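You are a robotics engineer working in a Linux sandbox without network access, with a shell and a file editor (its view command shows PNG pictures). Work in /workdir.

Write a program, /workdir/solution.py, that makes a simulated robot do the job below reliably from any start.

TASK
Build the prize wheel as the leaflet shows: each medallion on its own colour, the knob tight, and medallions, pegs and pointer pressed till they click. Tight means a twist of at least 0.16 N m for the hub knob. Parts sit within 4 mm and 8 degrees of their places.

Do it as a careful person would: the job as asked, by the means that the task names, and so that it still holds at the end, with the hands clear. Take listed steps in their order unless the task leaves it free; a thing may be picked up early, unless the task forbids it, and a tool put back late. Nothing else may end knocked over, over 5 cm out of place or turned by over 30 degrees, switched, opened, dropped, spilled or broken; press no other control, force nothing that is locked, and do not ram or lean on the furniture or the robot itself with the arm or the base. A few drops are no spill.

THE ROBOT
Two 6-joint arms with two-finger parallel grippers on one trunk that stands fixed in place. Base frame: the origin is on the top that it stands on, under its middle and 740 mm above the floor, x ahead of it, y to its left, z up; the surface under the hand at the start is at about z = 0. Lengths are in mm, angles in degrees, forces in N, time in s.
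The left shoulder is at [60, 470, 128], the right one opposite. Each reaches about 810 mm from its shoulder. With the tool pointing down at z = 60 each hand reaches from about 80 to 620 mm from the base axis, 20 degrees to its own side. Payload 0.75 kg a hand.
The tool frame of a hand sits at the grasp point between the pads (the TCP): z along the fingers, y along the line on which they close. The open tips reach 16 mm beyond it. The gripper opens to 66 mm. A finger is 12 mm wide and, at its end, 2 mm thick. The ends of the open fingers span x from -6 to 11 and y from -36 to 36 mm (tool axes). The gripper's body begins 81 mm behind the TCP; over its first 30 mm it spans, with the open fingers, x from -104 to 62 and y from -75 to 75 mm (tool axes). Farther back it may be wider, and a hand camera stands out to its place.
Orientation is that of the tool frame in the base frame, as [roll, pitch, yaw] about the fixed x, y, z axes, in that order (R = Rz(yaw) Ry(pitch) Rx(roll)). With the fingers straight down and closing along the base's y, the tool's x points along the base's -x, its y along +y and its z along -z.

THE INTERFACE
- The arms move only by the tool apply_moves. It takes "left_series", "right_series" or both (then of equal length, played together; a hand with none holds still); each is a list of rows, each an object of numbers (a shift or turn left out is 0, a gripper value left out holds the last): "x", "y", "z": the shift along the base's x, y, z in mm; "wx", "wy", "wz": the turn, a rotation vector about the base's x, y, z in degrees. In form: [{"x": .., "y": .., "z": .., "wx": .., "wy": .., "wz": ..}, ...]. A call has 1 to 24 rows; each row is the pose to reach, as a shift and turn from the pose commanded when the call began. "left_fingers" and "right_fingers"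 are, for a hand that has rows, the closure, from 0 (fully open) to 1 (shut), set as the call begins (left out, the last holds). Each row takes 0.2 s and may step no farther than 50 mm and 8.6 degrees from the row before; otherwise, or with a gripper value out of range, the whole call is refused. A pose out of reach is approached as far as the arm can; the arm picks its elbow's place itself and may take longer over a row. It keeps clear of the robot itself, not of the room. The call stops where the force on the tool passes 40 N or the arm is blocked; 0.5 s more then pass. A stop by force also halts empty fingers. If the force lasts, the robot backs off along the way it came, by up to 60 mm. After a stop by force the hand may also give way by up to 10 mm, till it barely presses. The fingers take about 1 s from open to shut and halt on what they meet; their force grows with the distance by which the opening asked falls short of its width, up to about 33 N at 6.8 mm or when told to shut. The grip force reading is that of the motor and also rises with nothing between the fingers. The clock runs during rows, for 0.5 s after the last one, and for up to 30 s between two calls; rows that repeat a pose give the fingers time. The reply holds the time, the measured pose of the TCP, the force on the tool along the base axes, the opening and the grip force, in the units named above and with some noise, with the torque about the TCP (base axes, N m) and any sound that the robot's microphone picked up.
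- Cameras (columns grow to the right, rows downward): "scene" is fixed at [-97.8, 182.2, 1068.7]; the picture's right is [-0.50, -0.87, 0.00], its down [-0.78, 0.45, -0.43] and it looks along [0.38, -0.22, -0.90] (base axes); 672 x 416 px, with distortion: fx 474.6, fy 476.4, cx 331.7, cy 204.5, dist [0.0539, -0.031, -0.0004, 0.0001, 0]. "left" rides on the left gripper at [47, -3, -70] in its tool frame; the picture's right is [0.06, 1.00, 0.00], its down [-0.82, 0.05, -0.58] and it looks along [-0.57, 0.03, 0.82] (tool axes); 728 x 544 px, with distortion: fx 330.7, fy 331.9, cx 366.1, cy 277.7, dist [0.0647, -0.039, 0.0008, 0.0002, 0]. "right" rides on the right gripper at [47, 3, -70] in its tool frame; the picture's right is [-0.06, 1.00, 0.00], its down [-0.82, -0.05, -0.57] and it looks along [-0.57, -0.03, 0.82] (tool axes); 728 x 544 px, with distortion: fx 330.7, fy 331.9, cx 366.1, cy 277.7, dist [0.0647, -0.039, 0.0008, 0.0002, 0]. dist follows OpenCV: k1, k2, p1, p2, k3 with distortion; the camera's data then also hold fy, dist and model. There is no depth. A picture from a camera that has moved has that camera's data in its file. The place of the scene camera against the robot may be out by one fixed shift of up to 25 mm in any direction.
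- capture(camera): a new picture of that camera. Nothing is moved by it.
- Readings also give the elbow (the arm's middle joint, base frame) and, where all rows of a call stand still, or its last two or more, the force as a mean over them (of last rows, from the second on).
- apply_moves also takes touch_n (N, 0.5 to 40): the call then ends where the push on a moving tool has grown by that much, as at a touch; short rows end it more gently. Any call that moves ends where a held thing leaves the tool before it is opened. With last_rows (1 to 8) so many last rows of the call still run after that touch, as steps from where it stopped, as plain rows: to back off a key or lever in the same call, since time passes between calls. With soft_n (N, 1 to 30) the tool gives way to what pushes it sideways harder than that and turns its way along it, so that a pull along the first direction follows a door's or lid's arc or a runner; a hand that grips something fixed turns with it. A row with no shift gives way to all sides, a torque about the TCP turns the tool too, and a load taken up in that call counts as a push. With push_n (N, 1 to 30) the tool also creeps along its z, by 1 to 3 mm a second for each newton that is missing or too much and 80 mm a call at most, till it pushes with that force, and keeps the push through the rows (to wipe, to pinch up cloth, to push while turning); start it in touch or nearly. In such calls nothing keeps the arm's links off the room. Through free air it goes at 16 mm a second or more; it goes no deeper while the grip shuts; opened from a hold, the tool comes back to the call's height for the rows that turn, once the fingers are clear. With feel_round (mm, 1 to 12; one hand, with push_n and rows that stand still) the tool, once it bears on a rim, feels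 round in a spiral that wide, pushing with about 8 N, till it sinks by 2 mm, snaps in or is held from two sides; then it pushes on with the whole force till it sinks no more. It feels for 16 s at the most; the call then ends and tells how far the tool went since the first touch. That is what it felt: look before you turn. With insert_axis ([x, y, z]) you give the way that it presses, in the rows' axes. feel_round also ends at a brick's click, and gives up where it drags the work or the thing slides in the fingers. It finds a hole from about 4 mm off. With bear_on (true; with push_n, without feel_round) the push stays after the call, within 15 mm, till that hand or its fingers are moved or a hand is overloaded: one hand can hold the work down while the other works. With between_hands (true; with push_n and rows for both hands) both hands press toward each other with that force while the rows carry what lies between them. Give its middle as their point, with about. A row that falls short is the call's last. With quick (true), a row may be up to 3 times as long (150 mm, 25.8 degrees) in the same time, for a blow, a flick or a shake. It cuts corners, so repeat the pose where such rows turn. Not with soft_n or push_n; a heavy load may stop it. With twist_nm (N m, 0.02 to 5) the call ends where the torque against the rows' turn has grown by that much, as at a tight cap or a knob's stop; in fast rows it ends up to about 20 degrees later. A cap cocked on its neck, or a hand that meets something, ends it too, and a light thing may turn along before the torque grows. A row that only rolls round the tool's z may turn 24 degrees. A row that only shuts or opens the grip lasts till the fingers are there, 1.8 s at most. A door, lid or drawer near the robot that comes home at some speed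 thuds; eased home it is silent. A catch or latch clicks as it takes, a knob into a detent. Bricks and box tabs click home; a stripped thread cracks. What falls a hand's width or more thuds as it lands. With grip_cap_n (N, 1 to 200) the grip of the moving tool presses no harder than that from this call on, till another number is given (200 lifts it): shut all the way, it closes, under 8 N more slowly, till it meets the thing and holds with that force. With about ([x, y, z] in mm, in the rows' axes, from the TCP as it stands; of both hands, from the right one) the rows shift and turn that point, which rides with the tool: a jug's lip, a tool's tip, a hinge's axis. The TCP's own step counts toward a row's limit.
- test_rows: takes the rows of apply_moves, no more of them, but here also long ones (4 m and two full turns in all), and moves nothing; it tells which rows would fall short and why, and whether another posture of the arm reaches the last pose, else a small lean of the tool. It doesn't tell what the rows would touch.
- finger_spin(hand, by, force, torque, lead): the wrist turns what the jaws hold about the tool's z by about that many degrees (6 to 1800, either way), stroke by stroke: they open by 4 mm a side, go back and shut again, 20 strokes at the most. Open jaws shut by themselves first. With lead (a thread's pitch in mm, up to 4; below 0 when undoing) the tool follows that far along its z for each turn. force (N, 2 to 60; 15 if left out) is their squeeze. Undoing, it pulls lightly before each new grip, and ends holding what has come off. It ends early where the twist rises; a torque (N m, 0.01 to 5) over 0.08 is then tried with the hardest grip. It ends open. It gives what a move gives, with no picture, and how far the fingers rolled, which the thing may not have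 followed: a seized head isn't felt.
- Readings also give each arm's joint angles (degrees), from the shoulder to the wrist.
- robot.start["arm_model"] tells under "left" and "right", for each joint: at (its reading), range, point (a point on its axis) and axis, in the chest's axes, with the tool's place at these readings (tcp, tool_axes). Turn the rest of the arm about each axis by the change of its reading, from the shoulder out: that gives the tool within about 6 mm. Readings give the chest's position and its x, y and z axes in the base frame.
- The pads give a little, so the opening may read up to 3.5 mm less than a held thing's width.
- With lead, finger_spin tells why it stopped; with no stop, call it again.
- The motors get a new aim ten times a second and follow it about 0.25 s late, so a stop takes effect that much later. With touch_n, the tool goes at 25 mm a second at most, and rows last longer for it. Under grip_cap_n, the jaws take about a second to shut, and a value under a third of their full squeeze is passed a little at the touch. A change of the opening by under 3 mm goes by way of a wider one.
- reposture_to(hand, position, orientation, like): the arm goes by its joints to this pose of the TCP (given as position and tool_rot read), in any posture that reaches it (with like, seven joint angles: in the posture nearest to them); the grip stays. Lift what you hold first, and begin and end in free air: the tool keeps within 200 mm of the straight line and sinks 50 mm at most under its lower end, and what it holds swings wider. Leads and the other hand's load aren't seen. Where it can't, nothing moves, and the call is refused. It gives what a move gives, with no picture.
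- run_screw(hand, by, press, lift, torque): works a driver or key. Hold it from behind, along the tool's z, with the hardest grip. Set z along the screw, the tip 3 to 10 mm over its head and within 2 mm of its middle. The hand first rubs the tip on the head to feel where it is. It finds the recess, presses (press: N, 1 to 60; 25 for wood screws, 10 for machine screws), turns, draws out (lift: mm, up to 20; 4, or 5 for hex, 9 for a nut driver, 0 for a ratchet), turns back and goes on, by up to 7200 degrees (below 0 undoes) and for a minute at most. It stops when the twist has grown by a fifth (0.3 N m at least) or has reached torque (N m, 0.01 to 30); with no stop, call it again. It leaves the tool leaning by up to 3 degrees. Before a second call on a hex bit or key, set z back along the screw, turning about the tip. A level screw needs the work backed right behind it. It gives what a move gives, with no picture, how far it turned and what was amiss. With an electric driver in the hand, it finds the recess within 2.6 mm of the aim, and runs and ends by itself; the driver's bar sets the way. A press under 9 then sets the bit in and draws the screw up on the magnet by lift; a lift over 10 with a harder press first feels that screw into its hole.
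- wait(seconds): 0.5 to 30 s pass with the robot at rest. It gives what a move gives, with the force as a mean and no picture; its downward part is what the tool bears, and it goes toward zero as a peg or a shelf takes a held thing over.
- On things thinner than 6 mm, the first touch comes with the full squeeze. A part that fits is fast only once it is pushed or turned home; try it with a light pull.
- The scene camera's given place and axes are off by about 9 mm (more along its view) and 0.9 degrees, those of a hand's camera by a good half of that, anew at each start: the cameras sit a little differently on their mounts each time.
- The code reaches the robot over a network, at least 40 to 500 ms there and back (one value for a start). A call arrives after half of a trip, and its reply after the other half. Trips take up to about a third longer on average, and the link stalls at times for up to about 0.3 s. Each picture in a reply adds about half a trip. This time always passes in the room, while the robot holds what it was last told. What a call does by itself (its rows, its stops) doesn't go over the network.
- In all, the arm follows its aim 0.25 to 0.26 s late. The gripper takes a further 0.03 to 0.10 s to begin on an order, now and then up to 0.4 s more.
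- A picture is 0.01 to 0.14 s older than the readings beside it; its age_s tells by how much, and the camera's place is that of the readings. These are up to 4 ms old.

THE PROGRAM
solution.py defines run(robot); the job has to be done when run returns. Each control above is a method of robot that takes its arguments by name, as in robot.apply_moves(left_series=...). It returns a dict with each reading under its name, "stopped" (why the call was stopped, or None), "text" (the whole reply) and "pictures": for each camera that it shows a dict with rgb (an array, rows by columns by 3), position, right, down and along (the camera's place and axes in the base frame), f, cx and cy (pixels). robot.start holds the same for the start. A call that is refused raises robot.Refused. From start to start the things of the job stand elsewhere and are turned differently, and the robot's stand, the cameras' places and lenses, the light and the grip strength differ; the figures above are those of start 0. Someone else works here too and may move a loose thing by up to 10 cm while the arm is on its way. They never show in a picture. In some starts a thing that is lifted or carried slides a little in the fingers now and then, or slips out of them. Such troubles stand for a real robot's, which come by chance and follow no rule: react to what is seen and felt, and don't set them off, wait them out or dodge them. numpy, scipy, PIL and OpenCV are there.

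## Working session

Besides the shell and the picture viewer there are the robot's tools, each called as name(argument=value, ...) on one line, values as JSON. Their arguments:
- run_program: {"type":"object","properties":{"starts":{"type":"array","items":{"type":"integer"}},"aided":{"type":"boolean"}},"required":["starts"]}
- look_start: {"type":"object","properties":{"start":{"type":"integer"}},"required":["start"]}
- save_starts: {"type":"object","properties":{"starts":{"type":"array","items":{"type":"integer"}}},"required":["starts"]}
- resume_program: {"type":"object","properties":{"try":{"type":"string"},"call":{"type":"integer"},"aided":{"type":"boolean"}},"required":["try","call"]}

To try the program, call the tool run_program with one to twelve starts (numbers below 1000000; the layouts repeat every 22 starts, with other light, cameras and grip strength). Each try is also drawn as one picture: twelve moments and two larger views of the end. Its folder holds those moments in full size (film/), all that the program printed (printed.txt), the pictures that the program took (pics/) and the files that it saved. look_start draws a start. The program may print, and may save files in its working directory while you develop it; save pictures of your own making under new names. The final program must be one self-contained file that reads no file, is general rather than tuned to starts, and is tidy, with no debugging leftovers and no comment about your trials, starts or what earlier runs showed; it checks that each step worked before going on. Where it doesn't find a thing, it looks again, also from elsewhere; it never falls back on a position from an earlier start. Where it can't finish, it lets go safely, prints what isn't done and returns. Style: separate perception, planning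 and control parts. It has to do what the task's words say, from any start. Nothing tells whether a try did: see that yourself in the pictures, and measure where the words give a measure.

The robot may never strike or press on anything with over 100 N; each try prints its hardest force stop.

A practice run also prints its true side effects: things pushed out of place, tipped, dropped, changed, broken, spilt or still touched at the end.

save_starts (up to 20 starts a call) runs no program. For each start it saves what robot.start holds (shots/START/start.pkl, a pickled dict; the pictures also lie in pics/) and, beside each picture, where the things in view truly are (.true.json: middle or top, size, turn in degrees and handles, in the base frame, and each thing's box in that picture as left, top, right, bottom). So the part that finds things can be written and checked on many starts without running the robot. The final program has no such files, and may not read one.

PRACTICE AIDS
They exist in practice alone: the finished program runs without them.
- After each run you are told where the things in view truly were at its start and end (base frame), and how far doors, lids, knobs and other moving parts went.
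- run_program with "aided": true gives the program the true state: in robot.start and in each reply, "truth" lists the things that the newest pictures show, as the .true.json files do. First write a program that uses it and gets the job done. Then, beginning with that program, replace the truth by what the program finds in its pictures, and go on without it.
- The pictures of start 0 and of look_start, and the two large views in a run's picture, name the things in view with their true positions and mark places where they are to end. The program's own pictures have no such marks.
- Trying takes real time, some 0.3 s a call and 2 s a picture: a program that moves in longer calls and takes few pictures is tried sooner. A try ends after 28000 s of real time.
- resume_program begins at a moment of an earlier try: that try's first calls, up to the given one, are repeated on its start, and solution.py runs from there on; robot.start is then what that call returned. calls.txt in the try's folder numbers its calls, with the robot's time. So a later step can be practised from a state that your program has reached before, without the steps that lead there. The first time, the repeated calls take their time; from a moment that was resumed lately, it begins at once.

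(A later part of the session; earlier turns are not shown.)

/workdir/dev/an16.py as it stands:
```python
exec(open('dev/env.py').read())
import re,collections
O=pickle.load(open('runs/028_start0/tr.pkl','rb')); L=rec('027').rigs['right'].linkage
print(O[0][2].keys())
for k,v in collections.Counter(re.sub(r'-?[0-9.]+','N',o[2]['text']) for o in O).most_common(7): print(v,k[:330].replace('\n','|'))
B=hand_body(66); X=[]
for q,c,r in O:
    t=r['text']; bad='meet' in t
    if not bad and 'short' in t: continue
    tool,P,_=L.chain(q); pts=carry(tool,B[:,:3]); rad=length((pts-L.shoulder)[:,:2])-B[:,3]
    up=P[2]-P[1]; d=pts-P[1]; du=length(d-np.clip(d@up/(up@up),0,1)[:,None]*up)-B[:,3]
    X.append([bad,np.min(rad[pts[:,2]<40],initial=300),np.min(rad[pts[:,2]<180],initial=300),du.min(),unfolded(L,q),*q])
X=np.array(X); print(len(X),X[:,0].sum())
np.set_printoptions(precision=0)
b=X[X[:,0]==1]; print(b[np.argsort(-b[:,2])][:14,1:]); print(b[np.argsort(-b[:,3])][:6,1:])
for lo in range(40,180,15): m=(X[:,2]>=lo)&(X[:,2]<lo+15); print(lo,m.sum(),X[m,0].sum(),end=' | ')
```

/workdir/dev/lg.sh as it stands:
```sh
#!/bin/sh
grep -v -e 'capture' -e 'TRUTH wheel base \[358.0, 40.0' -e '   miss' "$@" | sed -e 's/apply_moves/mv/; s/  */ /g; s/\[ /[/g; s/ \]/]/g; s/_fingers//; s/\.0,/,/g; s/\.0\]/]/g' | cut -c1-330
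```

```bash
cd /workdir; cat >> dev/an16.py <<'E'
print()
n=0
for q,c,r in O:
    t=r['text']
    if 'meet' not in t and 'short' in t and n<12: n+=1; print(q,t[29:120])
print([ (round(q[3]),round(q[4])) for q,c,r in O if 'every' in r['text'] and q[4]<12])
print(L.low,L.high)
E
python3 dev/an16.py | tail -15; dev/lg.sh runs/015_start0/log.txt | grep -v 'tip\|settle' | tail -42 | cut -c1-150
```

```text
40 31 25.0 | 55 28 18.0 | 70 31 16.0 | 85 39 9.0 | 100 41 2.0 | 115 43 0.0 | 130 35 0.0 | 145 30 0.0 | 160 19 0.0 | 175 23 0.0 | 
[  25.  -38.  149.  -11.   54. -144.] row 12 (row 12: joint 6 at its end (1 is at the shoulder); short by 3.0 mm and 29.0 degrees
[110.  -3. 134.   5.  49. -99.] row 10, 11, 12 (row 10: joint 6 at its end (1 is at the shoulder); short by 17.0 mm and 101
[131. -12. 132. -23.  74. -52.] row 11, 12 (row 11: joint 6 at its end (1 is at the shoulder); short by 16.0 mm and 117.0 d
[  33.   15.  120.   10.   77. -167.] row 11, 12 (row 11: joint 6 at its end (1 is at the shoulder); short by 4.0 mm and 39.0 deg
[  50.  -22.  155.    1.   49. -157.] row 10, 11, 12 (row 10: joint 6 at its end (1 is at the shoulder); short by 6.0 mm and 53.0
[  79.  -28.  157.    4.   59. -161.] row 9, 10, 11, 12 (row 9: joint 6 at its end (1 is at the shoulder); short by 7.0 mm and 66
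[  80.    8.  140.   39.   66. -150.] row 10, 11, 12 (row 10: joint 6 at its end (1 is at the shoulder); short by 12.0 mm and 82.
[  32.   12.  120.   11.   76. -164.] row 11, 12 (row 11: joint 6 at its end (1 is at the shoulder); short by 4.0 mm and 41.0 deg
[  84.   -4.  138.    9.   65. -162.] row 9, 10, 11, 12 (row 9: joint 6 at its end (1 is at the shoulder); short by 11.0 mm and 6
[  87.   -1.  135.    1.   47. -137.] row 10, 11, 12 (row 10: joint 6 at its end (1 is at the shoulder); short by 11.0 mm and 69.
[  82.    3.  134.   21.   61. -145.] row 10, 11, 12 (row 10: joint 6 at its end (1 is at the shoulder); short by 11.0 mm and 75.
[ 85. -15. 132. -11.  65. -82.] row 12 (row 12: joint 6 at its end (1 is at the shoulder); short by 11.0 mm and 92.0 degree
[(-89, -20), (56, -15), (68, -21), (87, -42), (45, 3), (-58, -11), (-81, -41)]
[-175. -104.    2. -175. -105. -175.] [175.  70. 178. 175. 126. 175.]
#321 mv left 20 {'twist_nm': 0.2} t 607.8 [361. 64.9 88.8] f [-5.6 6.1 0.3] tq [-0.16 -0.08 0.17] op 30.9 33.0 
 T knob [361, 57, 78] yaw -135 tilt 0 [69, 87]
#323 mv left 1 {'left': 0.32} t 609.6 [360.6 65.9 88.8] f [-6.7 7.4 -3.3] tq [-0.12 -0.04 0.13] op 44.9 0.1 
#324 mv left 24 {} t 615.2 [362.9 65.4 89.1] f [-6. 7.9 -1.3] tq [-0.04 -0.1 -0.12] op 44.9 0.0 
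#325 mv left 19 {} t 620.0 [363.2 63.4 90.2] f [-1.6 2.5 0.] tq [0.08 0.04 -0.12] op 44.9 0.1 
#326 mv left 8 {} t 622.5 [361.6 64.6 88.9] f [0.9 -1.8 -1.6] tq [-0.12 -0.04 0.03] op 44.9 0.1 
#327 mv left 1 {'left': 1.0} t 623.9 [361.1 65.1 88.9] f [8.5 -10.7 4.3] tq [0.23 0.14 0.04] op 30.9 33.1 
#329 mv left 20 {'twist_nm': 0.2} t 631.6 [361.5 64.8 88.6] f [1. -2.8 0.6] tq [0.07 0.01 0.14] op 30.9 33.1 
 T knob [361, 57, 77] yaw 126 tilt 0 [68, 86]
#331 mv left 20 {'twist_nm': 0.2} t 637.0 [361. 64.6 88.] f [-4.9 4.7 -0.4] tq [-0.13 0.1 0.18] op 30.9 32.8 
 T knob [361, 57, 77] yaw 26 tilt 0 [68, 86]
#333 mv left 20 {'twist_nm': 0.2} t 642.4 [360.8 65.1 87.7] f [-2.4 1.4 0.4] tq [0.02 -0.12 0.16] op 30.9 33.0 
 T knob [361, 57, 77] yaw -73 tilt 0 [68, 86]
#335 mv left 1 {'left': 0.32} t 644.2 [360.2 66.1 88.7] f [-5.8 7.9 -3.4] tq [-0.11 -0.02 0.13] op 44.9 0.1 
#336 mv left 24 {} t 649.9 [361. 66.3 85.7] f [7.2 -8.6 -0.1] tq [-0.05 0. -0.07] op 44.9 0.2 
#337 mv left 19 {} t 654.5 [362.2 67.2 85.4] f [7.6 -9.6 0.7] tq [0.07 0.12 -0.1] op 44.9 0.1 
#338 mv left 8 {} t 657.0 [362.2 66.6 87.4] f [-0.2 0.5 -1.2] tq [-0.04 0.09 -0.1] op 44.9 0.0 
#339 mv left 8 {} t 659.4 [362.3 64.4 89.6] f [-0.8 3.1 -0.9] tq [-0.1 0. -0.06] op 44.9 0.2 
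#340 mv left 1 {'left': 1.0} t 660.9 [361.2 63.9 89.9] f [5.8 -8.5 3.6] tq [0.32 0.04 0.01] op 30.7 32.5 
 T knob [361, 57, 77] yaw -71 tilt 0 [68, 86]
#342 mv left 20 {'twist_nm': 0.2} t 668.3 [360.1 64.3 89.6] f [1.7 -1.9 0.4] tq [0.04 0.15 -0.39] op 30.5 33.1 stopped in row 15 (left hand): the torq
 T knob [361, 57, 76] yaw -136 tilt 0 [67, 85]
#344 mv left 3 {} t 670.3 [360.1 64.3 89.6] f [-0.3 -1.1 0.7] tq [0.02 0.05 0.41] op 30.5 33.8 
#346 mv left 3 {} t 672.4 [360.1 64.3 89.6] f [-1. -0.7 0.1] tq [0.02 -0.01 0.41] op 30.5 32.2 
 T knob [361, 57, 76] yaw -138 tilt 0 [67, 85]
#348 mv left 3 {} t 674.4 [360.1 64.4 89.6] f [-1.5 0.6 -0.3] tq [-0.05 -0.02 0.43] op 30.5 33.0 
 T knob [361, 57, 76] yaw -140 tilt 0 [67, 85]
#350 mv left 3 {} t 676.5 [360.1 64.4 89.6] f [-2.5 2.9 0.5] tq [-0.13 -0.09 0.45] op 30.5 33.4 
 T knob [361, 57, 76] yaw -142 tilt 0 [67, 85]
#352 mv left 3 {} t 678.7 [360.1 64.4 89.6] f [-1.8 2.8 0.3] tq [-0.15 -0.07 0.45] op 30.5 33.1 
 T knob [361, 57, 76] yaw -144 tilt 0 [67, 85]
#354 mv left 3 {} t 680.7 [360.2 64.4 89.6] f [-3. 2.5 -0.1] tq [-0.1 -0.09 0.55] op 30.5 33.2 
#356 mv left 3 {} t 682.7 [360.2 64.4 89.6] f [-2.3 0.2 0.3] tq [-0.02 -0.09 0.66] op 30.7 33.1 
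#358 mv left 3 {} t 684.6 [360. 64.4 89.6] f [-3.4 1.4 -0.4] tq [-0.18 -0.13 0.58] op 30.8 33.1 
#360 mv left 3 {} t 686.5 [359.6 64.3 89.6] f [-3.3 2.8 -0.3] tq [-0.22 -0.15 0.56] op 30.9 32.8 
#362 mv left 3 {} t 688.6 [359.1 64.3 89.6] f [2.7 -5.5 5.1] tq [0.1 0.14 0.54] op 30.9 33.4 
CHECKPOINT 363 knob on
#364 mv left 8 {} t 691.6 [359. 64.3 89.6] f [0.6 0. 0.8] tq [-0.2 0.05 -0.03] op 30.9 33.2 
#365 mv left 1 {'left': 0.0} t 693.0 [359.1 64.4 89.6] f [0.2 -0.3 -0.2] tq [-0.01 0.11 0.] op 65.9 0.1 
#366 mv left 3 {} t 694.5 [358.6 65.7 125.2] f [-1.5 0.8 -5.6] tq [-0.08 -0.08 -0.11] op 65.9 0.0 
#368 mv left 18 {} t 699.5 [249.2 514.4 257.3] f [5. 0.1 3.8] tq [-0.02 -0.16 0.12] op 65.9 0.1 
CHECKPOINT 368 knob done
```

```bash
cd /workdir; ls; ls src dev; wc -l src/*.py; cat src/a_geometry.py src/b_kinematics.py
```

```text
dev
out
pics
runs
shots
solution.py
src
start0
dev:
an1.py
an10.py
an11.py
an12.py
an13.py
an14.py
an15.py
an16.py
an2.py
an3.py
an4.py
an5.py
an6.py
an7.py
an8.py
an9.py
b1.py
b2.py
b3.py
build.sh
col1.py
col2.py
col3.py
det1.py
det2.py
env.py
hook.py
lab.py
lg.sh
lib0.py
mo.py
mont.py
mont2.py
plot.py
t1.py
t2.py
t3.py
vis0.py
vis1.py
x1.py
x2.py
x3.py
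x4.py

src:
a_geometry.py
b_kinematics.py
c_shapes.py
d_vision.py
e_parts.py
f_planning.py
g_control.py
h_job.py
   98 src/a_geometry.py
   90 src/b_kinematics.py
  215 src/c_shapes.py
  318 src/d_vision.py
   89 src/e_parts.py
  162 src/f_planning.py
  123 src/g_control.py
   73 src/h_job.py
 1168 total
import itertools
from dataclasses import dataclass, field
from functools import cached_property

import cv2
import numpy as np
from scipy.linalg import block_diag
from scipy.ndimage import gaussian_filter1d, maximum_filter
from scipy.spatial.transform import Rotation

# =============================================================================================
# Geometry. Lengths are in mm, angles in degrees, poses are 4 x 4 matrices.
# =============================================================================================

UP = np.array([0.0, 0.0, 1.0])


def rot(vector):
    return cv2.Rodrigues(np.radians(np.array(vector, float)))[0]


def rotvec(matrix):
    return Rotation.from_matrix(matrix[:3, :3]).as_rotvec(degrees=True)


def pose(position=(0, 0, 0), axes=None):
    result = np.eye(4)
    result[:3, 3] = position
    if axes is not None:
        result[:3, :3] = axes
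    return result


def nudge(vector):
    """The pose made of a shift (first three numbers) and a rotation vector (last three)."""
    return pose(vector[:3], rot(vector[3:]))


def inverse(frame):
    return pose(-frame[:3, :3].T @ frame[:3, 3], frame[:3, :3].T)


def carry(frame, points):
    return np.asarray(points, float) @ frame[:3, :3].T + frame[:3, 3]


def shifted(frame, shift):
    return pose(frame[:3, 3] + shift, frame[:3, :3])


def turned(frame, turn, about):
    """The frame after a turn (rotation vector) about a point, both in the parent's axes."""
    return pose(about, rot(turn)) @ pose(-np.asarray(about, float)) @ frame


def gap(goal, frame):
    """Shift and turn, in the parent's axes, that lead from the frame to the goal."""
    return np.r_[goal[:3, 3] - frame[:3, 3], rotvec(goal[:3, :3] @ frame[:3, :3].T)]


def length(vectors):
    return np.linalg.norm(vectors, axis=-1)


def unit(vectors):
    return vectors / (length(vectors)[..., None] + 1e-12)


def polar(radius, angle, z=0.0):
    return np.array([radius * np.cos(np.radians(angle)), radius * np.sin(np.radians(angle)), z])


def heading(vector):
    return np.degrees(np.arctan2(vector[1], vector[0]))


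def wrap(angle, period=360):
    return (angle + period / 2) % period - period / 2


def swing(source, target):
    """The shortest turn that takes one direction to another."""
    axis = np.cross(source, target)
    return unit(axis) * np.degrees(np.arctan2(length(axis), np.dot(source, target)))


def level(position, yaw=0.0):
    return pose(position, rot([0, 0, yaw]))


def spokes(count):
    angles = np.arange(count) * 2 * np.pi / count
    return np.c_[np.cos(angles), np.sin(angles), np.zeros(count)]


def lathe(*profile, at=(0, 0, 0)):
    """Corner points of a convex solid of revolution, given as (radius, height) pairs."""
    return np.vstack([spokes(32) * radius + UP * z for radius, z in profile]) + at


def offset(frame, other):
    """The nudge that leads from a frame to another."""
    relative = inverse(frame) @ other
    return np.r_[relative[:3, 3], rotvec(relative)]


def transfer(source, target):
    """The matrix that turns a small nudge of one frame into that of a frame fixed to it."""
    relative = inverse(target) @ source
    axes = relative[:3, :3]
    lever = np.radians(np.cross(relative[:3, 3], axes.T).T)
    return np.block([[axes, lever], [np.zeros((3, 3)), axes]])


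def grid(xs, ys, z=0.0):
    return np.stack(np.meshgrid(xs, ys, [z], indexing="ij"), -1).reshape(-1, 3)


def hand_axes(yaw, lean=0.0):
    """Tool axes with the fingers down, facing `yaw`, their tips leaning ahead by `lean`."""
    return rot([0, 0, yaw]) @ rot([0, 180 - lean, 0])


class Linkage:
    """Kinematics of one arm. Joint angles are signed alike for both arms."""

    MOVING = [0, 1, 3, 4, 5, 6]

    def __init__(self, model, chest):
        points = np.array(model["point"])[self.MOVING]
        axes = np.array(model["axis"])[self.MOVING]
        upper, fore, hand = points[2] - points[1], points[4] - points[2], model["tcp"] - points[4]
        self.shoulder = points[1] + chest
        self.upper, self.fore, self.hand = length(np.array([upper, fore, hand]))
        self.signs = np.sign([axes[0, 2], 1, 1, axes[3] @ fore, 1, axes[5] @ hand])
        self.crank = swing(UP, upper) @ axes[1] - model["at"][1]
        self.low, self.high = np.array(model["range"])[self.MOVING].T

    def chain(self, joints):
        """The tool's pose, a point on each joint's axis, and those axes."""
        waist = rot([0, 0, joints[0]])
        elbow = self.shoulder + waist @ rot([0, joints[1] + self.crank, 0])[:, 2] * self.upper
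        fore = waist @ rot([0, joints[1] + joints[2] - 90, 0]) @ rot([joints[3], 0, 0])
        wrist = elbow + fore[:, 0] * self.fore
        tool = fore @ rot([0, joints[4] + 90, 0]) @ rot([0, 0, joints[5]])
        points = np.array([self.shoulder, self.shoulder, elbow, wrist, wrist, wrist])
        axes = np.array([UP, waist[:, 1], waist[:, 1], fore[:, 0], fore[:, 1], tool[:, 2]])
        return pose(wrist + tool[:, 2] * self.hand, tool), points, axes

    def tool(self, joints):
        return self.chain(joints)[0]

    def jacobian(self, joints):
        """The nudge of the tool for one degree of each joint."""
        tool, points, axes = self.chain(joints)
        shifts = np.radians(np.cross(axes, tool[:3, 3] - points))
        return np.hstack([shifts @ tool[:3, :3], axes @ tool[:3, :3]]).T

    def burden(self, joints):
        """How much the arm's weight loads each joint; about 1 in a middling posture."""
        tool, points, axes = self.chain(joints)
        shares = np.array([[0, 0, 1], [.3, .5, .2], [0, .75, .25], [0, 0, 1], [0, 0, 1], [0, 0, 1]])
        centres = shares @ np.array([points[2], points[3], tool[:3, 3]])
        return -np.cross(axes, centres - points)[:, 2] / 300

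    def solve(self, tool, roll=0.0, margin=0.0):
        """Joint angles for a tool pose, with the forearm rolled nearest to `roll`, or None."""
        wrist = tool[:3, 3] - tool[:3, 2] * self.hand - self.shoulder
        span = length(wrist)
        if not 60 < span < self.upper + self.fore - 1 - margin:
            return None
        inner = np.arccos((self.upper ** 2 + span ** 2 - self.fore ** 2) / (2 * self.upper * span))
        outer = np.arccos((self.fore ** 2 + span ** 2 - self.upper ** 2) / (2 * self.fore * span))
        upper, fore = np.degrees(np.arccos(wrist[2] / span) + np.array([-inner, outer]))
        rest = rot([0, 90 - fore, 0]) @ rot([0, 0, -heading(wrist)]) @ tool[:3, :3]
        twist, spin = heading([-rest[2, 2], rest[1, 2]]), heading([-rest[0, 0], rest[0, 1]])
        bend = np.degrees(np.arccos(np.clip(rest[0, 2], -1, 1)))
        if abs(twist - roll) > 90:
            twist, bend, spin = wrap(twist + 180), -bend, wrap(spin + 180)
        joints = np.array([heading(wrist), upper - self.crank, fore - upper + self.crank,
                           twist, bend, spin])
        inside = np.all((joints > self.low + margin) & (joints < self.high - margin))
        return joints if inside else None

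    def sharpen(self, joints, tool):
        """Rough joint angles, mended so that they give the tool's pose."""
        jacobian, miss = self.jacobian(joints), offset(self.tool(joints), tool)
        return joints + np.linalg.solve(jacobian.T @ jacobian + np.eye(6) / 100, jacobian.T @ miss)
```

```bash
cd /workdir; cat src/c_shapes.py
```

```text
# =============================================================================================
# Shapes: what the kit's pieces and the robot's fingers look like.
# =============================================================================================

# For each colour its tone (see `tone`) less that of the table's wood, and how far it scatters.
TONES = {"wood": [(0, 0, -.02), (.07, .09, .11)], "grey": [(-.2, .37, -.21), (.07, .07, .1)],
         "brown": [(.11, .15, -.22), (.08, .08, .1)], "brass": [(.08, -.36, -.26), (.16, .22, .22)],
         "red": [(.9, .23, -.25), (.2, .12, .17)], "yellow": [(-.09, -.55, -.02), (.09, .27, .12)],
         "green": [(-.77, -.11, -.25), (.2, .12, .17)], "blue": [(-.54, .9, -.2), (.15, .15, .17)],
         "white": [(-.18, .31, .12), (.09, .08, .12)], "black": [(-.08, .25, -.52), (.09, .13, .15)]}
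SECTORS = ["red", "yellow", "green", "blue", "white", "black"]

WIDE_OPEN = 66.0
PAD, TIP = 3.3, 16.0  # tool x of the middle of the fingers, tool z of their ends
REST = np.array([0.0, -30, 112, 0, 98, 0])  # a folded posture with the hand high

AXLE, AXLE_TOP = np.array([-20.0, 0, 22]), 76
POST, POST_TOP = np.array([102.0, 0, 22]), 91


def slab(half_x, half_y, corner, *heights):
    """Corner points of a plate with rounded corners."""
    arcs = spokes(32) @ rot([0, 0, 1e-3])
    ring = arcs * corner + np.sign(arcs) * [half_x - corner, half_y - corner, 0]
    return np.vstack([ring * [1, side, 1] + UP * z for z in heights for side in (1, -1)])


def silhouette(corners, eye, toward, count):
    """Points along the outline of a convex solid, with directions along it and out of it."""
    local = (corners - eye) @ rot(swing(UP, toward))
    flat = (local[:, :2] / local[:, 2:]).astype(np.float32)
    ring = corners[cv2.convexHull(flat, returnPoints=False)[:, 0]]
    sides = np.roll(ring, -1, 0) - ring
    ends = np.cumsum(length(sides))
    places = (np.arange(count) + 0.5) * ends[-1] / count
    index = np.searchsorted(ends, places)
    along = unit(sides)[index]
    points = (ring + sides)[index] + along * (places - ends[index])[:, None]
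    out = unit(np.cross(along, points - eye))
    return points, along, out * np.sign(np.sum(out * (points - corners.mean(0)), 1))[:, None]


@dataclass
class Edges:
    """Points on a shape's edges. Inside lies `paint`: colours, "darker", or None for any change."""
    points: np.ndarray
    along: np.ndarray
    out: np.ndarray
    width: np.ndarray = 3.0
    paint: np.ndarray = None


class Plate:
    """A flat thing that is darker than the table: the base or the parts tray."""

    def __init__(self, half_x, half_y, corner, heights, colour):
        self.size, self.corner = np.array([half_x, half_y, max(heights)]), corner
        self.corners = slab(half_x, half_y, corner, *heights)
        square = spokes(32) / np.abs(spokes(32)).max(1, keepdims=True)
        self.patches = [(square * (self.size + margin) + UP * self.size[2] * share, name)
                        for margin, share, name in [(-60, 1, colour), (-28, 1, colour),
                                                    (-8, 1, colour), (10, .5, "wood"),
                                                    (22, .5, "wood")]]

    def edges(self, view, frame):
        outline = silhouette(self.corners, carry(inverse(frame), view.eye), UP, 200)
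        return Edges(*outline, paint="darker")


class Leaflet:
    """The leaflet on its stand. Its frame lies at the middle of its foot; it leans back along x."""

    HALF_WIDTH, HEIGHT, LEAN = 210, 300, 30

    def __init__(self):
        self.slope = rot([0, self.LEAN - 90, 0])
        self.corners = grid((0, self.HEIGHT), (-self.HALF_WIDTH, self.HALF_WIDTH)) @ self.slope.T
        across = np.linspace(-1, 1, 15) * (self.HALF_WIDTH - 9)
        margins = np.vstack([grid([9, 20], across), grid(range(30, 300, 30), across[[0, -1]])])
        around = np.vstack([grid([-10, -25], across), grid([5], across[[0, -1]] * 1.15)])
        self.patches = [(margins @ self.slope.T, "white"), (around, "wood")]

    def edges(self, view, frame):
        outline = silhouette(self.corners, carry(inverse(frame), view.eye), self.slope[:, 2], 200)
        return Edges(*outline, paint=view.colour(carry(frame, self.patches[0][0]))[None])


class Fingers:
    """The outline of both fingers as the hand's camera sees it, in the tool frame."""

    OUTLINE = np.array([[18.4, 150, -34], [18.4, 24.3, -34], [14.7, 15.7, -15], [8.67, 1.53, 16],
                        [8.67, 0, 16], [-1.27, -.05, 16], [-19.96, 5.14, -35.2], [-36.5, 9.8, -80],
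                        [-36.5, 200, -80]])

    def __init__(self, opening):
        self.sides = [(self.OUTLINE + [0, opening / 2, 0]) * [1, side, 1] for side in (1, -1)]

    def edges(self, view, frame):
        rows = []
        for corners, side in zip(self.sides, (1, -1)):
            for first, count, out in ((2, 20, side), (4, 12, -side), (5, 20, -side)):
                run = corners[first + 1] - corners[first]
                rows += [(corners[first] + share * run, unit(run), (0, out, 0))
                         for share in np.linspace(.08, .92, count)]
        return Edges(*np.array(rows).transpose(1, 0, 2))


class Wheel:
    """The wheel's painted face, rings and sockets. Its x axis runs through the red sector."""

    RADIUS, FACE, PAINTED = 92.0, 8.0, 90.0
    RING_AT, RING_INNER, RING_OUTER, RING_TOP = 55.0, 13.75, 16.5, 14.5
    SOCKET_AT, SOCKET_INNER, SOCKET_OUTER, SOCKET_TOP = 82.0, 3.7, 7.0, 16.0
    HUB, HUB_TOP = 17.0, 32.0

    def __init__(self):
        spots = [(28, 0), (33, 14), (33, -14), (48, 24), (48, -24), (62, 23), (62, -23),
                 (73, 17), (73, -17), (81, 12), (81, -12), (83, 20), (83, -20)]
        self.patches = [(np.array([polar(r, 60 * k + a, self.FACE) for r, a in spots]), name)
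                        for k, name in enumerate(SECTORS)]
        self.rings = [polar(self.RING_AT, 60 * k, self.RING_TOP) for k in range(6)]
        self.sockets = [polar(self.SOCKET_AT, 60 * k + 30, self.SOCKET_TOP) for k in range(6)]
        self.uprights = [(UP * (self.HUB_TOP - 3), 18)] + [(s - 2 * UP, 8.5) for s in self.sockets]

    def outlines(self, eye):
        def circle(centre, radius, count, outward, side, width):
            out = spokes(count)
            points = centre + out * radius
            shown = np.sum((eye - points) * out, 1) * side >= 0
            return np.c_[points, np.cross(UP, out), out * outward, np.full(count, width)][shown]

        yield circle(UP * self.FACE, self.PAINTED, 120, 1, 0, 6)
        yield circle(UP * self.HUB_TOP, self.HUB, 36, -1, -1, 4)
        for k, side in itertools.product(range(6), (1, -1)):
            along, out = polar(1, 30 + 60 * k), polar(side, 120 + 60 * k)
            yield np.array([np.r_[along * r + UP * self.FACE - out / 2, along, out, 4]
                            for r in np.linspace(22, 72, 14)])
        for ring in self.rings:
            yield circle(ring, self.RING_OUTER, 28, -1, -1, 2)
            yield circle(ring, self.RING_INNER, 28, 1, 1, 2)

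    def edges(self, view, frame):
        eye = carry(inverse(frame), view.eye)
        rows = np.vstack(list(self.outlines(eye)))
        for top, radius in self.uprights:
            sight, apart = eye - rows[:, :3], top - rows[:, :3]
            limit = np.clip(apart[:, 2] / sight[:, 2], 0, 1)
            share = np.sum((apart * sight)[:, :2], 1) / np.sum(sight[:, :2] ** 2, 1)
            passing = length((apart - sight * np.clip(share, 0, limit)[:, None])[:, :2])
            rows = rows[(passing > radius) | (limit == 0)]
        inside = rows[:, :3] - rows[:, 6:9] - eye
        beneath = eye + inside * (self.FACE - eye[2]) / inside[:, 2:]
        paints = np.array([view.colour(carry(frame, spots)) for spots, _ in self.patches])
        sector = np.round(heading(beneath.T) / 60).astype(int) % 6
        return Edges(rows[:, :3], rows[:, 3:6], rows[:, 6:9], rows[:, 9], paints[sector])


class Kind:
    """A sort of small part: convex solids, each with its colour, that stand on the origin.

    Creases are circles that show on it: radius, height, and slope of the normal there."""

    def __init__(self, name, count, solids, creases=()):
        self.name, self.count, self.solids, self.creases = name, count, solids, creases
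        self.corners = np.vstack([corners for corners, _ in solids])
        self.radius, _, self.height = solids[0][0].max(0)

    def outlines(self, eye, spacing):
        """For each solid, the edge points that lie on the outline of the whole."""
        cones = [silhouette(corners, eye, unit(corners.mean(0) - eye),
                            int(2 * length(np.ptp(corners, axis=0)) / spacing) + 6)
                 for corners, _ in self.solids]
        for cone in cones:
            rows = np.array(cone)
            for other in cones:
                if other is not cone:
                    rows = rows[:, np.max((rows[0] - eye) @ other[2].T, 1) > .05]
            yield rows

    def edges(self, view, frame):
        eye = carry(inverse(frame), view.eye)
        rows = list(self.outlines(eye, 1))
        for radius, z, slope in self.creases:
            out = spokes(int(6 * radius))
            points, (aside, upward, _) = out * radius + UP * z, polar(1, slope)
            shown = np.sum(unit(eye - points) * (out * aside + UP * upward), 1) > .25
            rows.append(np.array([points, np.cross(UP, out), out])[:, shown])
        return Edges(*np.hstack(rows))


def flat(outline, height):
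    return np.array([(x, y * side, z) for x, y in outline for side in (1, -1) for z in (0, height)])


BEARING = Kind("bearing", 1, [(lathe((26.5, 0), (27.2, 1), (27.2, 11), (26.5, 12)), "white")],
               [(6.6, 12, 90)])
KNOB = Kind("knob", 1, [(lathe((15.6, 0), (16.2, 1), (16.2, 12), (13.5, 16), (7, 18)), "brass")],
            [(16.2, 12, 0)])
MEDALLIONS = [Kind(name + " medallion", 1, [(lathe((13.05, 6.9), (13.05, 19.9), (12.1, 21)), name),
                                            (lathe((12.7, 0), (13.4, 1.2), (13.4, 6.9)), name)],
                   [(13.05, 6.9, 0), (12.1, 21, 45)]) for name in SECTORS]
PEG = Kind("peg", 6, [(lathe((5.95, 8.7), (5.95, 26.7), (4.8, 30)), "brass"),
                      (lathe((1.6, 0), (2.7, 1.2), (2.7, 8.7)), "brass")], [(4.8, 30, 30)])
SPACER = Kind("spacer", 1, [(lathe((8.4, 0), (8.9, 1), (8.9, 57), (8.4, 58)), "black")],
              [(4.4, 58, 90)])
POINTER = Kind("pointer", 1, [(lathe((10, 0), (10, 16.7), (5, 19)), "brass"),
                              (flat([(9, 4.9), (26.3, 4.9)], 4.2), "red"),
                              (flat([(26.3, 11.9), (50.2, 0)], 4.2), "red")], [(10, 16.7, 0)])
KINDS = [BEARING, KNOB, *MEDALLIONS, PEG, SPACER, POINTER]

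WHEEL, LEAFLET = Wheel(), Leaflet()
BASE = Plate(125, 105, 16, (1, 21.5), "brown")
TRAY = Plate(144, 114, 8.5, (1, 12), "grey")
```

```bash
cd /workdir; cat src/d_vision.py
```

```text
# =============================================================================================
# Perception, first part: pictures, and fitting shapes to them.
# =============================================================================================

def tone(rgb):
    """Redness, blueness and brightness, as logarithms, so that light and cast are offsets."""
    logs = np.log(np.asarray(rgb, np.float32) + 10)
    return logs @ np.array([[1, 0, .15], [-1, -1, .15], [0, 1, .15]], np.float32)


def sample(image, pixels, method=cv2.INTER_LINEAR):
    places = np.clip(pixels, -9, 9999).astype(np.float32).reshape(-1, pixels.shape[-2], 2)
    return cv2.remap(image, places, None, method).reshape(pixels.shape[:-1] + image.shape[2:])


class View:
    """A picture freed of distortion, with the pose of its camera."""

    def __init__(self, picture):
        self.focal = np.array([picture["f"], picture.get("fy", picture["f"])])
        self.centre = np.array([picture["cx"], picture["cy"]])
        matrix = np.r_[np.c_[np.diag(self.focal), self.centre], [[0, 0, 1]]]
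        rows, columns = picture["rgb"].shape[:2]
        u, v = cv2.initUndistortRectifyMap(matrix, np.array(picture.get("dist", np.zeros(5))),
                                           None, matrix, (columns, rows), cv2.CV_32FC1)
        self.rgb = cv2.remap(picture["rgb"], u, v, cv2.INTER_CUBIC, None, cv2.BORDER_REPLICATE)
        self.clear = ((u > 2) & (v > 2) & (u < columns - 3) & (v < rows - 3)).astype(np.uint8)
        axes = np.array([picture["right"], picture["down"], picture["along"]]).T
        self.pose = pose(picture["position"], Rotation.from_matrix(axes).as_matrix())
        self.rig = self.joints = None

    @property
    def eye(self):
        return self.pose[:3, 3]

    def project(self, points, camera=None):
        local = carry(inverse(self.pose if camera is None else camera), points)
        return local[..., :2] / np.maximum(local[..., 2:], 1) * self.focal + self.centre

    def shows(self, pixels):
        return sample(self.clear, pixels, cv2.INTER_NEAREST) > 0

    def hide(self, outline, margin):
        corners = [np.clip(self.project(outline), -9000, 9000).astype(np.int32)]
        cv2.fillPoly(self.clear, corners, 0)
        cv2.polylines(self.clear, corners, True, 0, 2 * margin)

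    def colour(self, points):
        pixels = self.project(points)
        seen = sample(self.rgb, pixels)[self.shows(pixels)]
        return np.median(seen, 0) if len(seen) else np.zeros(3)

    @cached_property
    def wood(self):
        """The tone of the table, which serves as white balance."""
        tones = tone(self.rgb[::4, ::4][self.clear[::4, ::4] > 0])
        red, blue, bright = tones.T
        woody = tones[(red + blue < -.04) & (blue < -.15) & (red > 0) & (bright > 2)]
        return np.median(np.vstack([woody, np.tile([.22, -.36, 2.3], (100, 1))]), 0)

    @cached_property
    def labels(self):
        """For each pixel, 1 + the index of the nearest of TONES; 0 where nothing is seen."""
        tones = tone(cv2.blur(self.rgb, (3, 3))) - np.float32(self.wood)
        misfits = [np.square(tones - np.float32(known)) @ np.float32([1, 1, .5])
                   for known, _ in TONES.values()]
        return (np.argmin(misfits, 0) + 1).astype(np.uint8) * self.clear

    @cached_property
    def likeness(self):
        """For each colour, a picture of how surely the pixels have it, from 0 to 255."""
        tones, odds = tone(cv2.GaussianBlur(self.rgb, (3, 3), .7)) - np.float32(self.wood), []
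        for known, scatter in np.float32(list(TONES.values())):
            misfit = 1 + np.square(tones - known) @ (scatter ** -2 / 6)
            odds.append(1 / (np.square(np.square(misfit)) * scatter.prod()))
        rivals = sum(odds[:3]) + sum(odds[3:]) / 4
        return {name: np.uint8(255 * odd / (.75 * odd + rivals)) for name, odd in zip(TONES, odds)}

    def across(self, points, along, out):
        """Pixels of edge points, outward normals there, and pixels per mm along those."""
        pixels = self.project(points)
        normals = unit(self.project(points + .1 * along) - pixels)[:, ::-1] * [1, -1]
        scale = 10 * np.sum((self.project(points + .1 * out) - pixels) * normals, 1)
        return pixels, normals * np.where(scale < 0, -1, 1)[:, None], np.abs(scale)


def search(view, shape, frame, covariance):
    """The pose, within an uncertainty, at which a shape's colours agree best with a picture."""
    chance = np.random.default_rng(0)
    points = np.vstack([spots for spots, _ in shape.patches])
    expected = [list(TONES).index(name) + 1 for spots, name in shape.patches for _ in spots]
    root, best = np.linalg.cholesky(covariance), np.zeros((1, 6))
    for count, spread in ((3000, 1.2), (800, .4), (600, .25), (600, .15), (600, .08), (600, .04)):
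        tries = np.vstack([best, chance.choice(best, count) + chance.normal(0, spread, (count, 6))])
        nudges = tries @ root.T
        turns = Rotation.from_rotvec(nudges[:, 3:], degrees=True).as_matrix()
        moved = points @ turns.transpose(0, 2, 1) + nudges[:, None, :3]
        found = sample(view.labels, view.project(carry(frame, moved)), cv2.INTER_NEAREST)
        scores = np.sum(found == expected, 1) / (np.sum(found > 0, 1) + 8)
        scores -= .002 * np.sum(tries ** 2, 1)
        best = tries[np.argsort(-scores)[:20]]
    return frame @ nudge(root @ best[0]), scores.max()


def step(profiles, window):
    """At each place of each profile, the mean after it less the mean before it."""
    total = np.cumsum(profiles, 1)
    rows, places = np.ogrid[:profiles.shape[0], :profiles.shape[1]]
    window = np.reshape(window, (-1, 1))
    at = [total[rows, np.clip(places + shift, 0, profiles.shape[1] - 1)]
          for shift in (window, 0, -1, -1 - window)]
    return ((at[0] - at[1] - at[2] + at[3]).T / window.T).T


def evidence(view, frame, edges, reach):
    """How much each half pixel across each edge point looks like that edge, from 0 to 1."""
    axes = frame[:3, :3].T
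    pixels, normals, scale = view.across(carry(frame, edges.points), edges.along @ axes,
                                         edges.out @ axes)
    steps = np.arange(-2 * reach - 17, 2 * reach + 18) / 2
    places = pixels[:, None] + normals[:, None] * steps[:, None]
    beside = normals[:, None, ::-1] * [1, -1]
    profiles = np.mean([sample(view.rgb, places + beside * d) for d in (-1, 0, 1)], 0)
    wide = np.clip(scale * edges.width * 2, 3, 16).astype(int)
    if edges.paint is None:
        sharp = 200 * length(step(tone(profiles), 2))
        fitting = np.minimum(length(step(tone(profiles), 4)) / .2, 1)
    elif isinstance(edges.paint, str):
        sharp = np.maximum(step(profiles[..., :2].mean(-1), 2), 0)
        fitting = np.clip(step(np.log(profiles[..., :2].mean(-1) + 10), 4) / .35, 0, 1)
    else:
        sharp = length(step(profiles, 2))
        foreign = np.minimum(length(tone(profiles) - tone(edges.paint)[:, None]) / .3, 1)
        fitting = np.maximum(step(foreign, wide), 0)
    strength = (fitting * sharp / (maximum_filter(sharp, (1, 7)) + 8)) ** 2
    hidden = maximum_filter(~view.shows(places), (1, 7))
    return pixels, normals, np.where(hidden, 0, strength)[:, 17:-17]


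@dataclass
class Fit:
    """A fitted pose, what the picture alone tells about it, and how many edge points agree."""
    frame: np.ndarray
    information: np.ndarray
    matched: float
    share: float


def align(view, shape, guess, covariance, reaches, begin=None):
    """Draws a shape's edges to those in a picture, looking ever less far (pixels) for them."""
    frame, prior = guess if begin is None else begin, np.linalg.inv(covariance)
    for reach in reaches:
        edges = shape.edges(view, frame)
        pixels, normals, strength = evidence(view, frame, edges, reach)
        jacobian = np.array([np.sum((view.project(carry(frame @ nudge(d), edges.points)) - pixels)
                                    * normals, 1) * 100 for d in np.eye(6) / 100]).T
        steps, change = np.arange(-2 * reach, 2 * reach + 1) / 2, np.zeros(6)
        pull = prior @ offset(frame, guess)
        for spread in np.repeat([.6, .4, .28], 4) * reach:
            likely = strength * np.exp(-.5 * ((steps - (jacobian @ change)[:, None]) / spread) ** 2)
            mass = likely.sum(1)
            trust, aim = mass / (mass + .3), likely @ steps / (mass + 1e-9)
            weighted = jacobian.T * trust / (1 + spread) ** 2
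            change = np.linalg.solve(weighted @ jacobian + prior, weighted @ aim + pull)
        frame = frame @ nudge(change)
    return Fit(frame, weighted @ jacobian, trust.sum(), trust.sum() / (view.shows(pixels).sum() + 5))


# =============================================================================================
# Perception, second part: where the cameras and the large things truly are.
# =============================================================================================

def variances(*deviations):
    return np.diag(np.square(np.hstack(deviations)).astype(float))


class SceneRig:
    """The fixed camera. Its unknowns are a nudge of its given pose."""

    def __init__(self, view):
        self.given = view.pose
        self.values, self.deviations = np.zeros(6), np.array([15, 15, 20, .8, .8, .8])

    def camera(self, joints):
        return self.given @ nudge(self.values)

    def sensitivity(self, joints):
        return np.eye(6)


class HandRig:
    """An arm with its camera. Unknown are each joint's offset and give, and the camera's seat."""

    def __init__(self, linkage, mount):
        self.linkage, self.given = linkage, mount
        self.values = np.zeros(18)
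        self.deviations = np.array([2.5, 1, 1, 4, 2, 2.5,
                                    .01, .3, .3, .3, .3, .01,
                                    4, 4, 8, .5, .5, .5])

    @property
    def mount(self):
        return self.given @ nudge(self.values[12:])

    def error(self, joints):
        """The true joint angles less their readings."""
        return self.values[:6] + self.values[6:12] * self.linkage.burden(joints)

    def camera(self, joints):
        """The camera's pose at these readings; without readings, its pose on the tool."""
        if joints is None:
            return self.mount
        return self.linkage.tool(joints + self.error(joints)) @ self.mount

    def sensitivity(self, joints):
        """The nudge of the camera for a unit change of each unknown."""
        if joints is None:
            return np.eye(18)[12:]
        motion = transfer(np.eye(4), self.mount) @ self.linkage.jacobian(joints + self.values[:6])
        return np.hstack([motion, motion * self.linkage.burden(joints), np.eye(6)])


class Landmark:
    """A thing of known shape. Its unknowns are a nudge of a first guess at its pose."""

    def __init__(self, shape, guess, deviations):
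        self.shape, self.guess = shape, guess
        self.values, self.deviations = np.zeros(6), np.array(deviations, float)

    @property
    def frame(self):
        return self.guess @ nudge(self.values)


class Calibration:
    """Finds the unknowns of rigs and landmarks that best explain all sightings."""

    WOBBLE = variances(.4, .4, .4, .1, .1, .1)

    def __init__(self):
        self.slots, self.sightings = {}, []
        self.covariance = np.zeros((0, 0))

    def add(self, unknown):
        first = len(self.covariance)
        self.slots[unknown] = slice(first, first + len(unknown.values))
        self.covariance = block_diag(self.covariance, variances(unknown.deviations))
        return unknown

    def predict(self, rig, joints, landmark):
        """The landmark's pose in the camera's frame, and its nudge for each unknown."""
        relative = inverse(rig.camera(joints)) @ landmark.frame
        jacobian = np.zeros((6, len(self.covariance)))
        jacobian[:, self.slots[landmark]] = np.eye(6)
        jacobian[:, self.slots[rig]] = -transfer(np.eye(4), relative) @ rig.sensitivity(joints)
        return relative, jacobian

    def note(self, view, joints, landmark, fit, wobble):
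        relative = inverse(view.pose) @ fit.frame
        information = np.linalg.solve(np.eye(6) + fit.information @ wobble, fit.information)
        self.sightings.append((view.rig, joints, landmark, relative, information))
        self.solve()
        view.pose = view.rig.camera(view.joints)

    def sight(self, view, landmark):
        """Looks for a landmark about where it should be, and learns from it if it is there."""
        relative, jacobian = self.predict(view.rig, view.joints, landmark)
        lever = transfer(np.eye(4), relative)
        wobble = lever @ self.WOBBLE @ lever.T
        covariance = jacobian @ self.covariance @ jacobian.T + 4 * wobble
        frame = landmark.frame
        if view.shows(view.project(carry(frame, landmark.shape.edges(view, frame).points))
                      ).sum() < 60:
            return False
        fits = [align(view, landmark.shape, frame, covariance, (8, 4, 3))]
        doubt = np.sqrt(np.trace(covariance[:3, :3]) + 3 * np.trace(covariance[3:, 3:]))
        if doubt > 5 or fits[0].share < .45:
            begin = search(view, landmark.shape, frame, covariance + 25 * wobble)[0]
            fits += [align(view, landmark.shape, frame, 4 * covariance, reaches, begin)
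                     for reaches in ((16, 8, 4, 3), (6, 4, 3))]
        fit = max(fits, key=lambda fit: fit.matched)
        trace("sight", view, landmark, fit, doubt)  # DEV
        if fit.share < .35 or fit.matched < 30:
            return False
        self.note(view, view.joints, landmark, fit, wobble)
        return True

    def sight_fingers(self, view, opening):
        """Learns how the camera sits on the hand from the fingers in its picture."""
        rig = view.rig
        lever = transfer(rig.mount, np.eye(4))
        covariance = lever @ variances(1.5 * rig.deviations[12:]) @ lever.T
        guess = view.pose @ inverse(rig.given)
        fit = max((align(view, Fingers(opening), guess, covariance, (50, 24, 12, 6, 3),
                         shifted(guess, view.pose[:3, 2] * depth))
                   for depth in (-18, -9, 0, 9, 18)), key=lambda fit: fit.matched)
        trace("fingers", view, fit)  # DEV
        if fit.share > .55:
            tool = self.add(Landmark(None, np.eye(4), [.2, .2, .2, .1, .1, .1]))
            self.note(view, None, tool, fit, np.zeros((6, 6)))
        return fit.share > .55

    def solve(self):
        prior = np.hstack([unknown.deviations for unknown in self.slots]) ** -2.0
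        for stage in range(4):
            normal = np.diag(prior)
            pull = -prior * np.hstack([unknown.values for unknown in self.slots])
            for rig, joints, landmark, seen, information in self.sightings:
                relative, jacobian = self.predict(rig, joints, landmark)
                miss = offset(relative, seen)
                weight = 1 / (1 + miss @ information @ miss / 15) if stage else 1
                normal += weight * jacobian.T @ information @ jacobian
                pull += weight * jacobian.T @ information @ miss
            self.covariance = np.linalg.inv(normal)
            for unknown, slot in self.slots.items():
                unknown.values = unknown.values + self.covariance[slot] @ pull
```

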